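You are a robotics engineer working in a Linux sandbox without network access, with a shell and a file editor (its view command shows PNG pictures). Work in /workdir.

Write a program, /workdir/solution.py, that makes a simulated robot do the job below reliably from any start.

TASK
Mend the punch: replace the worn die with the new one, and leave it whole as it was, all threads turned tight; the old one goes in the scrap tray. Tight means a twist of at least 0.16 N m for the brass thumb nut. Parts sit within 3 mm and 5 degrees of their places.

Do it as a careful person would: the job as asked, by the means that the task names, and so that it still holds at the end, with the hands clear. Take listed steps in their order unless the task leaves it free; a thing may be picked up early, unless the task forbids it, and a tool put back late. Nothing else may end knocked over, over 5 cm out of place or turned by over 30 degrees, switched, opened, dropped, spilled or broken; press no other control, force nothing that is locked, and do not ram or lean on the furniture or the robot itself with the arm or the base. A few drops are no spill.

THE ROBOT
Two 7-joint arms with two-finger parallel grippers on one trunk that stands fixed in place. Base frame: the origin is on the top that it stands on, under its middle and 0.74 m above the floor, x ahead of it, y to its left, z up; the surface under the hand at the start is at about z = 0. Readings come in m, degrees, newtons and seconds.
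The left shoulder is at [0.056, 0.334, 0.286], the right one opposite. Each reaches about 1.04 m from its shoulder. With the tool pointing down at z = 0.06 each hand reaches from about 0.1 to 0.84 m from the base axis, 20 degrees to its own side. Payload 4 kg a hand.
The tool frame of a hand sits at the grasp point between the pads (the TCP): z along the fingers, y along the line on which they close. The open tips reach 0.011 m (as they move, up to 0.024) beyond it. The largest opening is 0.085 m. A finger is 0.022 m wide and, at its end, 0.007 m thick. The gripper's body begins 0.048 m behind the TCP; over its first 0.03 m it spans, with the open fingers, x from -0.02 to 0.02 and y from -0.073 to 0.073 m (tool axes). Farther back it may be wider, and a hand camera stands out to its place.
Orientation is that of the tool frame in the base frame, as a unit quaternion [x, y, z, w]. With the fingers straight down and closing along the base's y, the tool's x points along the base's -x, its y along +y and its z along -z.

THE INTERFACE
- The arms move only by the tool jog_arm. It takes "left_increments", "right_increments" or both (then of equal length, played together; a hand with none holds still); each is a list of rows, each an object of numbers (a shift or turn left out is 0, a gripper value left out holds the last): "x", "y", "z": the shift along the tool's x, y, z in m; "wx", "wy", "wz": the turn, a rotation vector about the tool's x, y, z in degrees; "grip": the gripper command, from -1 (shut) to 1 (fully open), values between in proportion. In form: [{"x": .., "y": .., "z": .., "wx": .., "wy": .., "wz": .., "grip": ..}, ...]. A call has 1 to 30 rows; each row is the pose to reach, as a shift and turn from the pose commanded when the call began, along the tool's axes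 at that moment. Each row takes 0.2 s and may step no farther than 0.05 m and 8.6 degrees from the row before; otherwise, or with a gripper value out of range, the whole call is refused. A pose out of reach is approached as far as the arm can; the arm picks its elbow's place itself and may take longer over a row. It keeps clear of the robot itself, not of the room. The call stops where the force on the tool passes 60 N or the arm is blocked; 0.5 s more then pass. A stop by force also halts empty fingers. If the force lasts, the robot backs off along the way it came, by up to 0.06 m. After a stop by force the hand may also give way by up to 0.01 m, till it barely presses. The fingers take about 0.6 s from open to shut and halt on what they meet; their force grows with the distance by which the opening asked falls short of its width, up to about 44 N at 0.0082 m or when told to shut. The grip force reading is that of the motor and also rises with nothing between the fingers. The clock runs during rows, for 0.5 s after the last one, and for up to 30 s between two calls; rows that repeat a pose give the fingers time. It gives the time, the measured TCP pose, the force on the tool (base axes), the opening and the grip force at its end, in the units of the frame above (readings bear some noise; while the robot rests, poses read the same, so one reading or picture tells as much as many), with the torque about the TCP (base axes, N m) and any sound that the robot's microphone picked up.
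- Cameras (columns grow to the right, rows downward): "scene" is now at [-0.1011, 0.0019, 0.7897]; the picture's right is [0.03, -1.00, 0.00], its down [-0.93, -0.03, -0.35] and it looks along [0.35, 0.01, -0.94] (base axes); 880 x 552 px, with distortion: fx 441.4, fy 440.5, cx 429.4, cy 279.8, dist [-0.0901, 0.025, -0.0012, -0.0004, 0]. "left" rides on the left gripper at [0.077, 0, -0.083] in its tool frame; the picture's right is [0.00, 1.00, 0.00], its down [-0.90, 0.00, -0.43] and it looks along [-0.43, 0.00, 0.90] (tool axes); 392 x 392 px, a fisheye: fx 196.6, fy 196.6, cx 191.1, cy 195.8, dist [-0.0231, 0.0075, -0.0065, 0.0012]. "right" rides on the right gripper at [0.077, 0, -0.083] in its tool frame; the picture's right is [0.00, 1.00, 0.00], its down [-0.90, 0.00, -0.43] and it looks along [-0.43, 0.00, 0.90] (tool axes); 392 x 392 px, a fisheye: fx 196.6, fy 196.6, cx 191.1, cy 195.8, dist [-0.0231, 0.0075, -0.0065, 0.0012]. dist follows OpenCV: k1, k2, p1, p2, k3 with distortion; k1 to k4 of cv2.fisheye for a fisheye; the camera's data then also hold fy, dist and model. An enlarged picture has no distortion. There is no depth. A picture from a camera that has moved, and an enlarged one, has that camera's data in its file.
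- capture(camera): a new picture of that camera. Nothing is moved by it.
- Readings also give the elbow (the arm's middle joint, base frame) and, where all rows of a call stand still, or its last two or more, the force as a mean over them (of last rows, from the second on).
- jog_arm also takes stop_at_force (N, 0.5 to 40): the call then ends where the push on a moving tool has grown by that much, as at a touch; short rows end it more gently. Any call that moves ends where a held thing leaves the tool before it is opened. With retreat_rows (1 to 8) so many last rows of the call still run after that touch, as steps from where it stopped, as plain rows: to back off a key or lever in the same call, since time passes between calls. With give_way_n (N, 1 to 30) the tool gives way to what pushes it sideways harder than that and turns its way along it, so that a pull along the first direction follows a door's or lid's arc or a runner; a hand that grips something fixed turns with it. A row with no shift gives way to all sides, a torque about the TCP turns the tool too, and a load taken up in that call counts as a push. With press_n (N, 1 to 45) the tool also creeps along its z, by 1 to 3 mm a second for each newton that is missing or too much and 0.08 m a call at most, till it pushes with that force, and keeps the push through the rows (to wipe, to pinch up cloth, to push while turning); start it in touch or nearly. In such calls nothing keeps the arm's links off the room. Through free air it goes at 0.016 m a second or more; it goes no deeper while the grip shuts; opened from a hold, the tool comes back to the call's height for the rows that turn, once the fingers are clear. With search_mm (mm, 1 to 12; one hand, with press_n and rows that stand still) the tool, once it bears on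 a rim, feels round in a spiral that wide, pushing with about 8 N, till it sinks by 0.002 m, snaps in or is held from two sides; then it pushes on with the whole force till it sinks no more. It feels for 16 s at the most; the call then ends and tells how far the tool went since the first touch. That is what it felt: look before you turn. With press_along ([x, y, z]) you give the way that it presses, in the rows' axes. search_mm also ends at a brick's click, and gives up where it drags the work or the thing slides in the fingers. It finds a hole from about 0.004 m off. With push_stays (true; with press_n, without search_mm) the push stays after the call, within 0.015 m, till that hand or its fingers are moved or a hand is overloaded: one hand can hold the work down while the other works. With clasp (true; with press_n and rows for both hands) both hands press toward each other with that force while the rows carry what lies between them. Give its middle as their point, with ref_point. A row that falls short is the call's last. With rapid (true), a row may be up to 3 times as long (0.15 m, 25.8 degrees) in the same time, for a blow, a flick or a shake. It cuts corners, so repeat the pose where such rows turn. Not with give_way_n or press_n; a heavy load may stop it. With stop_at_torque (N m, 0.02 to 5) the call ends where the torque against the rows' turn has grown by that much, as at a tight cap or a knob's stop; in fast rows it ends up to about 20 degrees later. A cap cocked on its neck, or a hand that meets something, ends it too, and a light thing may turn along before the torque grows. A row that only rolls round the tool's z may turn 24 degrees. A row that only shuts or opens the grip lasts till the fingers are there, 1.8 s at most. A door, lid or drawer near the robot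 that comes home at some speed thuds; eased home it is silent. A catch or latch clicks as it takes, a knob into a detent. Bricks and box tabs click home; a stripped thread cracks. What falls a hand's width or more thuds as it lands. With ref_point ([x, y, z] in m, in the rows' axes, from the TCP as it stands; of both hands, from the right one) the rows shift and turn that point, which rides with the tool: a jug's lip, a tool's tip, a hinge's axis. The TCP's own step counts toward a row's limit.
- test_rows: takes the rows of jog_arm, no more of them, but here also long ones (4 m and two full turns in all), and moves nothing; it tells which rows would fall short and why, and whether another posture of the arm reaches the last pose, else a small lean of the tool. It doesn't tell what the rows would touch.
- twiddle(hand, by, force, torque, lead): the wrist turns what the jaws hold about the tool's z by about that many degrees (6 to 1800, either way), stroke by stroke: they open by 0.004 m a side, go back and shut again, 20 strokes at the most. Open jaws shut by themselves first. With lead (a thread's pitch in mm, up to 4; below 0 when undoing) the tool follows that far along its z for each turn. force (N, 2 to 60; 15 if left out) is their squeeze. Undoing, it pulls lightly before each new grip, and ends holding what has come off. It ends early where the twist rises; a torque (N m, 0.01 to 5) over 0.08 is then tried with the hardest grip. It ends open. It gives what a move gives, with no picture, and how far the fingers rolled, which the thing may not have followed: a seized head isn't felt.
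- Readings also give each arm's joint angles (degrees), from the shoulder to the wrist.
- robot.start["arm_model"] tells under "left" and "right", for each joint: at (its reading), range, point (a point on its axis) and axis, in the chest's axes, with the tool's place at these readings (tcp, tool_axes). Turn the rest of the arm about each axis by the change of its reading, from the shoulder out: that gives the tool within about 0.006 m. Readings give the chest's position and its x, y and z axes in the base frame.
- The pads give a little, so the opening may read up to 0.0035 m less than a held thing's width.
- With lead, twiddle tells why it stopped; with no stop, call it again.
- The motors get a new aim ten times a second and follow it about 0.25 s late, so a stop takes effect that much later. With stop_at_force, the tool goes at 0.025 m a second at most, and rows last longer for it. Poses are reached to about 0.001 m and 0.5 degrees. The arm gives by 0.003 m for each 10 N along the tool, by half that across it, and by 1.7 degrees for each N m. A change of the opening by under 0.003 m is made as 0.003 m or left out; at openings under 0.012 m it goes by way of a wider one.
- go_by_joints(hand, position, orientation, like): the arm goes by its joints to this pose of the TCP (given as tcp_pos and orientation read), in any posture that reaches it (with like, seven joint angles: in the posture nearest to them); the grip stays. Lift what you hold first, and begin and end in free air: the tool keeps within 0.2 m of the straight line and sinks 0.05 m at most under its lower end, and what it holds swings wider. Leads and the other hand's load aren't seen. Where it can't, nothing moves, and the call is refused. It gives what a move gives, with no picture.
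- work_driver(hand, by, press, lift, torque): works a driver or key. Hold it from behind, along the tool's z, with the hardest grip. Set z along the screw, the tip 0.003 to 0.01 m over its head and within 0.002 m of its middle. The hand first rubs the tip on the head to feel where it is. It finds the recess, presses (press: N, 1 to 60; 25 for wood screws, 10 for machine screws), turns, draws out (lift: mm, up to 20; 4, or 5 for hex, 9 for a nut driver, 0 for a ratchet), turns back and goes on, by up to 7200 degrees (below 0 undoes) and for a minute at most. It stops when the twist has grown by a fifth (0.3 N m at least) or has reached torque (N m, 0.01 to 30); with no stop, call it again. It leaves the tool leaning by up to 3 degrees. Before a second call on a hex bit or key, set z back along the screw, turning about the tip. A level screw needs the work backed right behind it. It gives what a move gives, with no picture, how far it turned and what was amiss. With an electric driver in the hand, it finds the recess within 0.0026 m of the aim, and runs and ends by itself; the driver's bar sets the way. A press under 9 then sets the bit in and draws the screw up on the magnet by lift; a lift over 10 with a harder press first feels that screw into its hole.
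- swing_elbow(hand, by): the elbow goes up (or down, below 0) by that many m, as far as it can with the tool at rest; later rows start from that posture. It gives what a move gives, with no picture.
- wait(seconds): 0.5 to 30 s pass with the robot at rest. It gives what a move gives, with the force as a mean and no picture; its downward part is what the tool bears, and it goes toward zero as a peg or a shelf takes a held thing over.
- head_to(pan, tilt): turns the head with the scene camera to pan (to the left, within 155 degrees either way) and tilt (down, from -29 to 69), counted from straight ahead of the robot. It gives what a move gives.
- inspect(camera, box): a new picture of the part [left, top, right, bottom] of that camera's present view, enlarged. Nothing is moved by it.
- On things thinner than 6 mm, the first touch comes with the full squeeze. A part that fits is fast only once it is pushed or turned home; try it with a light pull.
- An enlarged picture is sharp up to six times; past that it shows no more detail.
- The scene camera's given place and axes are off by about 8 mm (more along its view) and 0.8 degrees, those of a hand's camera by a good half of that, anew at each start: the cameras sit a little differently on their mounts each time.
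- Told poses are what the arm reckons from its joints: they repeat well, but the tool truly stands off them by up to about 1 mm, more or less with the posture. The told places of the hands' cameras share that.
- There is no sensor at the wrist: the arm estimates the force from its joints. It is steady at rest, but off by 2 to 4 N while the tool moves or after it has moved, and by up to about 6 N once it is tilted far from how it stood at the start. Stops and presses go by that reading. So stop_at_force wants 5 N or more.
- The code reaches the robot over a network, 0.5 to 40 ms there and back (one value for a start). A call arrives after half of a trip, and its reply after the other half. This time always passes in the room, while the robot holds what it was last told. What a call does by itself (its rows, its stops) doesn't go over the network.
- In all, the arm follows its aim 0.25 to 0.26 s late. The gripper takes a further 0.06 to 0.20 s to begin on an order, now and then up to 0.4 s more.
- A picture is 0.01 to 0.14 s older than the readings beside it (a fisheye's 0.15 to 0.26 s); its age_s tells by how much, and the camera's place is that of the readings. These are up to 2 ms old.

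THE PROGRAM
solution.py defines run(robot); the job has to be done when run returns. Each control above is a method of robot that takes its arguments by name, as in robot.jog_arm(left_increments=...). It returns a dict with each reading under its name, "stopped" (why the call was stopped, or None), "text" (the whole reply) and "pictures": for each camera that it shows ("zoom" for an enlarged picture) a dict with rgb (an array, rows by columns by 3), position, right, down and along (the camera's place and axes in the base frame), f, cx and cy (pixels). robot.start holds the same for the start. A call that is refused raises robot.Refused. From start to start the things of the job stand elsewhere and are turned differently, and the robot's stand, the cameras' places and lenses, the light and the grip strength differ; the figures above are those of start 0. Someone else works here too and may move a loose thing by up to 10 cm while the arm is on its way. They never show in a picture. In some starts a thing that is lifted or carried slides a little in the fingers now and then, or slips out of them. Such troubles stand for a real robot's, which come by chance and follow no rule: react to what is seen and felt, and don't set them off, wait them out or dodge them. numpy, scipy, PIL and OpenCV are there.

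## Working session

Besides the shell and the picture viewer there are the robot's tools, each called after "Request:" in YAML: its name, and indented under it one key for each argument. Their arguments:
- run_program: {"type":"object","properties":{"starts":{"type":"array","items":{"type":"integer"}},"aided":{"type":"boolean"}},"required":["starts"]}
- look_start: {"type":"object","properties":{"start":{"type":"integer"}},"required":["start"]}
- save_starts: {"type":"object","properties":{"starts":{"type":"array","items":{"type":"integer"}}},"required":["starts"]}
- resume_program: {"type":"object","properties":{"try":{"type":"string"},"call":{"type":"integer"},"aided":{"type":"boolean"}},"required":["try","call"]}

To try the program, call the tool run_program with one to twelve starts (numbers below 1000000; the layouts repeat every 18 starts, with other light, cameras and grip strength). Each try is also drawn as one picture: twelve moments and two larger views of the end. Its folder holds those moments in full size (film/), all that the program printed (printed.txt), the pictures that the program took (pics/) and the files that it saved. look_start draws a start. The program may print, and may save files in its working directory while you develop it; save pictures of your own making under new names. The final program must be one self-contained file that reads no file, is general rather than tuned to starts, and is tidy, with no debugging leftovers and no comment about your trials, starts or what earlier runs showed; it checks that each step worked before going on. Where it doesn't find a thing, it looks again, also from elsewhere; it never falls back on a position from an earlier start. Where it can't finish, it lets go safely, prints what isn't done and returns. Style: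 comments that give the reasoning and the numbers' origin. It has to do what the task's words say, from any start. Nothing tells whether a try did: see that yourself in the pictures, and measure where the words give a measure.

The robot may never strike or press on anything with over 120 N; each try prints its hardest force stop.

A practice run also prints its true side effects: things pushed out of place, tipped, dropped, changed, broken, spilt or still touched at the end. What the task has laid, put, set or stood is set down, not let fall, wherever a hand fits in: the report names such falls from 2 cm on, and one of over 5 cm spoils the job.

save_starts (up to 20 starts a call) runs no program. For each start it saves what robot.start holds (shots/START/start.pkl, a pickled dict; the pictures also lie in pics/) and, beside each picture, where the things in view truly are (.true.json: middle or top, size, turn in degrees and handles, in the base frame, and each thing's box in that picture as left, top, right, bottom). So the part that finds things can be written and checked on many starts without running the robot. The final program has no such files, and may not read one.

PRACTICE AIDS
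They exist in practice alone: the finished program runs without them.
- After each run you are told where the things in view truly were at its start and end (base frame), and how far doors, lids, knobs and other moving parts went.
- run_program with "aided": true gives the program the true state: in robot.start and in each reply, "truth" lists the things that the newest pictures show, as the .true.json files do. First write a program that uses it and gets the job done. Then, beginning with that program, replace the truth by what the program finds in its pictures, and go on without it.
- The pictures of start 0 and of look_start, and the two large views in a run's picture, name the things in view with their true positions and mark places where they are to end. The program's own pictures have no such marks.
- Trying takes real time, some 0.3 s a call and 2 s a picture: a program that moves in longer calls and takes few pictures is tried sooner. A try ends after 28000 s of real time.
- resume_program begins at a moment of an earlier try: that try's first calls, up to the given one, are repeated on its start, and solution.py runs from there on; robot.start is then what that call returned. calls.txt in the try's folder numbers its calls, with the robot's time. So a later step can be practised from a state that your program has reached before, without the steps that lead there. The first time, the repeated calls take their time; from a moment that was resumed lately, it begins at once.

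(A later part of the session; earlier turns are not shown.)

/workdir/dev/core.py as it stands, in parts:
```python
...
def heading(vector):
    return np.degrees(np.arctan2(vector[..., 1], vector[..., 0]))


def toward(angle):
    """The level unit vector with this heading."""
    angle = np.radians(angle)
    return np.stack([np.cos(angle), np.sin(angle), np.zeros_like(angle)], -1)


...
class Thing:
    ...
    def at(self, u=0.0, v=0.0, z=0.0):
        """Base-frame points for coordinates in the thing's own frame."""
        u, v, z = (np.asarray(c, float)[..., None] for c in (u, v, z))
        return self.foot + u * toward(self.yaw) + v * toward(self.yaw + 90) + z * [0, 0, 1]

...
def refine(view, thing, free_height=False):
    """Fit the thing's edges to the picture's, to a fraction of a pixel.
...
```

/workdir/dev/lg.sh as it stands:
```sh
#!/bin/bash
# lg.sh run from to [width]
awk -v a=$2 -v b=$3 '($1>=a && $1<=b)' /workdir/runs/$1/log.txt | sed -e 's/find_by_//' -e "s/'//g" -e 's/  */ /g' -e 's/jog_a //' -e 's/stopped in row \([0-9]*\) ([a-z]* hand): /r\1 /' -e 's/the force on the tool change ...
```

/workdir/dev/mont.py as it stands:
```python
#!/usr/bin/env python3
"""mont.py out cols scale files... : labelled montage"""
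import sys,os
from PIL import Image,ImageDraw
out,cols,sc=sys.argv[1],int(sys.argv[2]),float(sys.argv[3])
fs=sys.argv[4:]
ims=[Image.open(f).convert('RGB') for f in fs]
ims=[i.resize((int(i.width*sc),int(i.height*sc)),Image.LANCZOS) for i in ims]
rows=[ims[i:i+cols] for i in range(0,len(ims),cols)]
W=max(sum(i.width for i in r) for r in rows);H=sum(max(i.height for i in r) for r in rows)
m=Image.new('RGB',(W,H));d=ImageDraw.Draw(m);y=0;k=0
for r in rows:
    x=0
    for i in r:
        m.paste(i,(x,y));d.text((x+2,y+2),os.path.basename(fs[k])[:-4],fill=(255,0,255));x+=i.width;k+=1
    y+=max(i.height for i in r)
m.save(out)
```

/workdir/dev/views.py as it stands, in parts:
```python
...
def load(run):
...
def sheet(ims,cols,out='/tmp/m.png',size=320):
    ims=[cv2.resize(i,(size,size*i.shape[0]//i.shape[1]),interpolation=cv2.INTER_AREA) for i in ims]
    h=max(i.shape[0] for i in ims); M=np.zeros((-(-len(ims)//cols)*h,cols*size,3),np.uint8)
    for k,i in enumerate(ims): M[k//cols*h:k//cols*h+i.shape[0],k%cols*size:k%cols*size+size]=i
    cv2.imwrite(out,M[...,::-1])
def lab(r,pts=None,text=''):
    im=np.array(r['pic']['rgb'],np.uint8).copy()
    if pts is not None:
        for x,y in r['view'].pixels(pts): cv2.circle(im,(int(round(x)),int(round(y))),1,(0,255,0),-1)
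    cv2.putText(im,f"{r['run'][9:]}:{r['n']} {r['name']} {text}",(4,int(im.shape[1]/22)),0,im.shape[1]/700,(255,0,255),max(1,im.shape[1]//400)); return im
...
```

View /tmp/m.png

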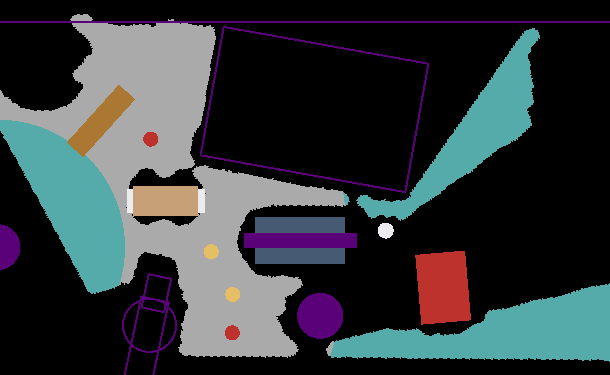

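```bash
cd /workdir; dev/lg.sh 015_start8 56 70 130; dev/lg.sh 015_start8 295 299 200;  dev/lg.sh 015_start8 318 323 200; python3 dev/mont.py /tmp/m.png 4 0.37 runs/002_start0/pics/00[1-8]_zoom.png
```

```text
 56 147.1 . r 12 p [0.174 0.0373 0.1296] y165.3 l0.2 w0.0293 F [-0.7 -1.3 -0.3] Tz0.02 J7 61 
 57 151.5 . r 14 p [0.1739 0.0372 0.1294] y-15.1 l0.2 w0.0293 F [-0.7 -0.8 1.6] Tz-0.02 J7 -58 
 58 154.5 . r 12 p [0.1744 0.0371 0.1299] y165.2 l0.0 w0.0293 F [ 0.3 -0.4 1. ] Tz-0.20 J7 61 
 59 155.8 . r 4 p [0.1744 0.0371 0.1299] y165.1 l0.0 w0.0293 F [ 1.1 3.6 -14. ] Tz-0.16 J7 61 
 60 156.7 . r 2 p [0.1744 0.0371 0.1299] y165.1 l0.0 w0.0293 F [ 0.5 -0.2 0.8] Tz-0.16 J7 61 
 61 161.1 . r 14 p [0.174 0.037 0.1298] y-15.1 l-0.1 w0.0297 F [-0.1 0.3 0.5] Tz-0.03 J7 -58 
 62 164.2 . r 12 p [0.174 0.0373 0.1301] y165.4 l0.1 w0.0293 F [-0.8 0.6 0.5] Tz-0.03 J7 62 
 63 165.4 . r 4 p [0.1741 0.0373 0.1301] y165.3 l0.2 w0.0293 F [ 0.7 4.1 -14.7] Tz0.03 J7 62 
 64 166.4 . r 2 p [0.174 0.0373 0.1301] y165.3 l0.1 w0.0293 F [0. 0.1 0.4] Tz0.02 J7 62 
 65 170.8 . r 14 p [0.1738 0.0371 0.1302] y-15.1 l0.1 w0.0297 F [ 1. -0.2 0.4] Tz-0.13 J7 -58 
 66 173.8 . r 12 p [0.1743 0.0374 0.1307] y165.1 l0.0 w0.0297 F [-0.6 -0.5 1.8] Tz-0.05 J7 61 
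 67 175.1 . r 4 p [0.1743 0.0371 0.1375] y164.8 l-0.1 w0.0297 F [ 0.6 0.8 -1.5] Tz-0.01 J7 62 
 68 176.5 . r 4 p [0.1741 0.0372 0.1671] y164.8 l0.0 w0.0297 F [-0.6 -0.5 -1.1] Tz-0.09 J7 65 
 68 176.5 > set_down right nut 
 69 180.8 . r 19 p [0.0196 0.1349 0.057 ] y90.3 l0.1 w0.0297 F [1.5 0.4 1.2] Tz-0.05 J7 -24 
 70 183.3 . r 10 {stop_at_force: 8} p [0.0204 0.1344 0.0268] y89.9 l-0.0 w0.0297 F [ 0. -0.1 2.8] Tz-0.01 J7 -26 STOP r10 touch 
 295 576.6 . r 1 p [0.1675 0.1532 0.1496] y165.3 l-0.2 w0.0293 F [-0.5 -0.7 0.7] Tz0.02 J7 75 
 296 578.6 . r 7 {stop_at_force: 8} p [0.1677 0.1533 0.1308] y164.8 l-0.0 w0.0293 F [1.1 0.1 3.2] Tz-0.01 J7 74 STOP r7 touch 
 296 578.6 > screw_on right left nut
 297 581.8 . r 12 {stop_at_torque: 0.4} p [0.1686 0.1528 0.1301] y-15.3 l-0.2 w0.0293 F [ 0.3 -0.7 5.2] Tz-0.13 J7 -62 
 298 586.2 . r 14 p [0.1679 0.1533 0.1283] y164.9 l0.1 w0.0297 F [ 0.6 -0.7 0.7] Tz-0.09 J7 61 
 299 589.3 . r 12 {stop_at_torque: 0.4} p [0.1684 0.1528 0.1276] y-15.3 l0.1 w0.0297 F [ 3. -1.1 0.4] Tz0.00 J7 -65 
 318 663.3 . r 14 p [0.1682 0.153 0.1223] y164.9 l0.1 w0.0297 F [0.2 1.7 0.8] Tz-0.07 J7 66 
 319 666.5 . r 12 {stop_at_torque: 0.4} p [0.1679 0.1529 0.1219] y-14.7 l-0.1 w0.0297 F [0.2 0. 1.4] Tz0.24 J7 -70 
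 320 671.0 . r 14 p [0.1674 0.1532 0.1214] y165.1 l0.0 w0.0297 F [-1.2 0.5 1.7] Tz-0.07 J7 66 
 321 671.8 . r 12 {stop_at_torque: 0.4} p [0.1674 0.1534 0.1214] y159.2 l-0.1 w0.0299 F [0.2 0.7 1.6] Tz-0.34 J7 63 STOP r2 the torque grew by the amount asked 
 322 673.2 . r 1 p [0.1674 0.1533 0.1213] y159.9 l-0.2 w0.0381 F [0.8 0.3 0.8] Tz-0.07 J7 63 
 323 676.3 . r 13 p [0.1675 0.1533 0.1234] y75.4 l0.0 w0.0381 F [1.1 0.8 1. ] Tz-0.11 J7 -7 
```

View /tmp/m.png

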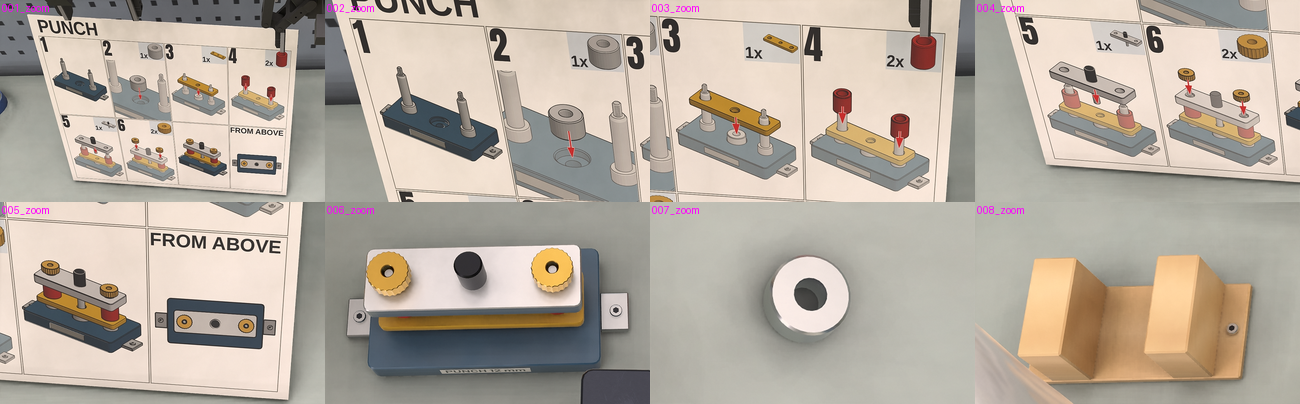

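```bash
cd /workdir; cat > /tmp/r.py <<'EOF'
import sys; sys.path.insert(0,'/workdir/dev')
from views import *
ims=[]
for run,ns in (('015_start8',(74,294,328)),):
  for r in load(run):
    if r['n'] in ns:
        t=r['thing']; v=r['view']; t=refine(v,t)[1]
        h=heading(v.eye-t.top); P=np.vstack([t.at(z=z)+0.0147*toward(h+np.arange(-30,31,10)) for z in (0,0.004,0.017)])
        ims.append(lab(r,P))
sheet(ims,3,size=392)
EOF
python3 /tmp/r.py
```

```text
(no output)
```

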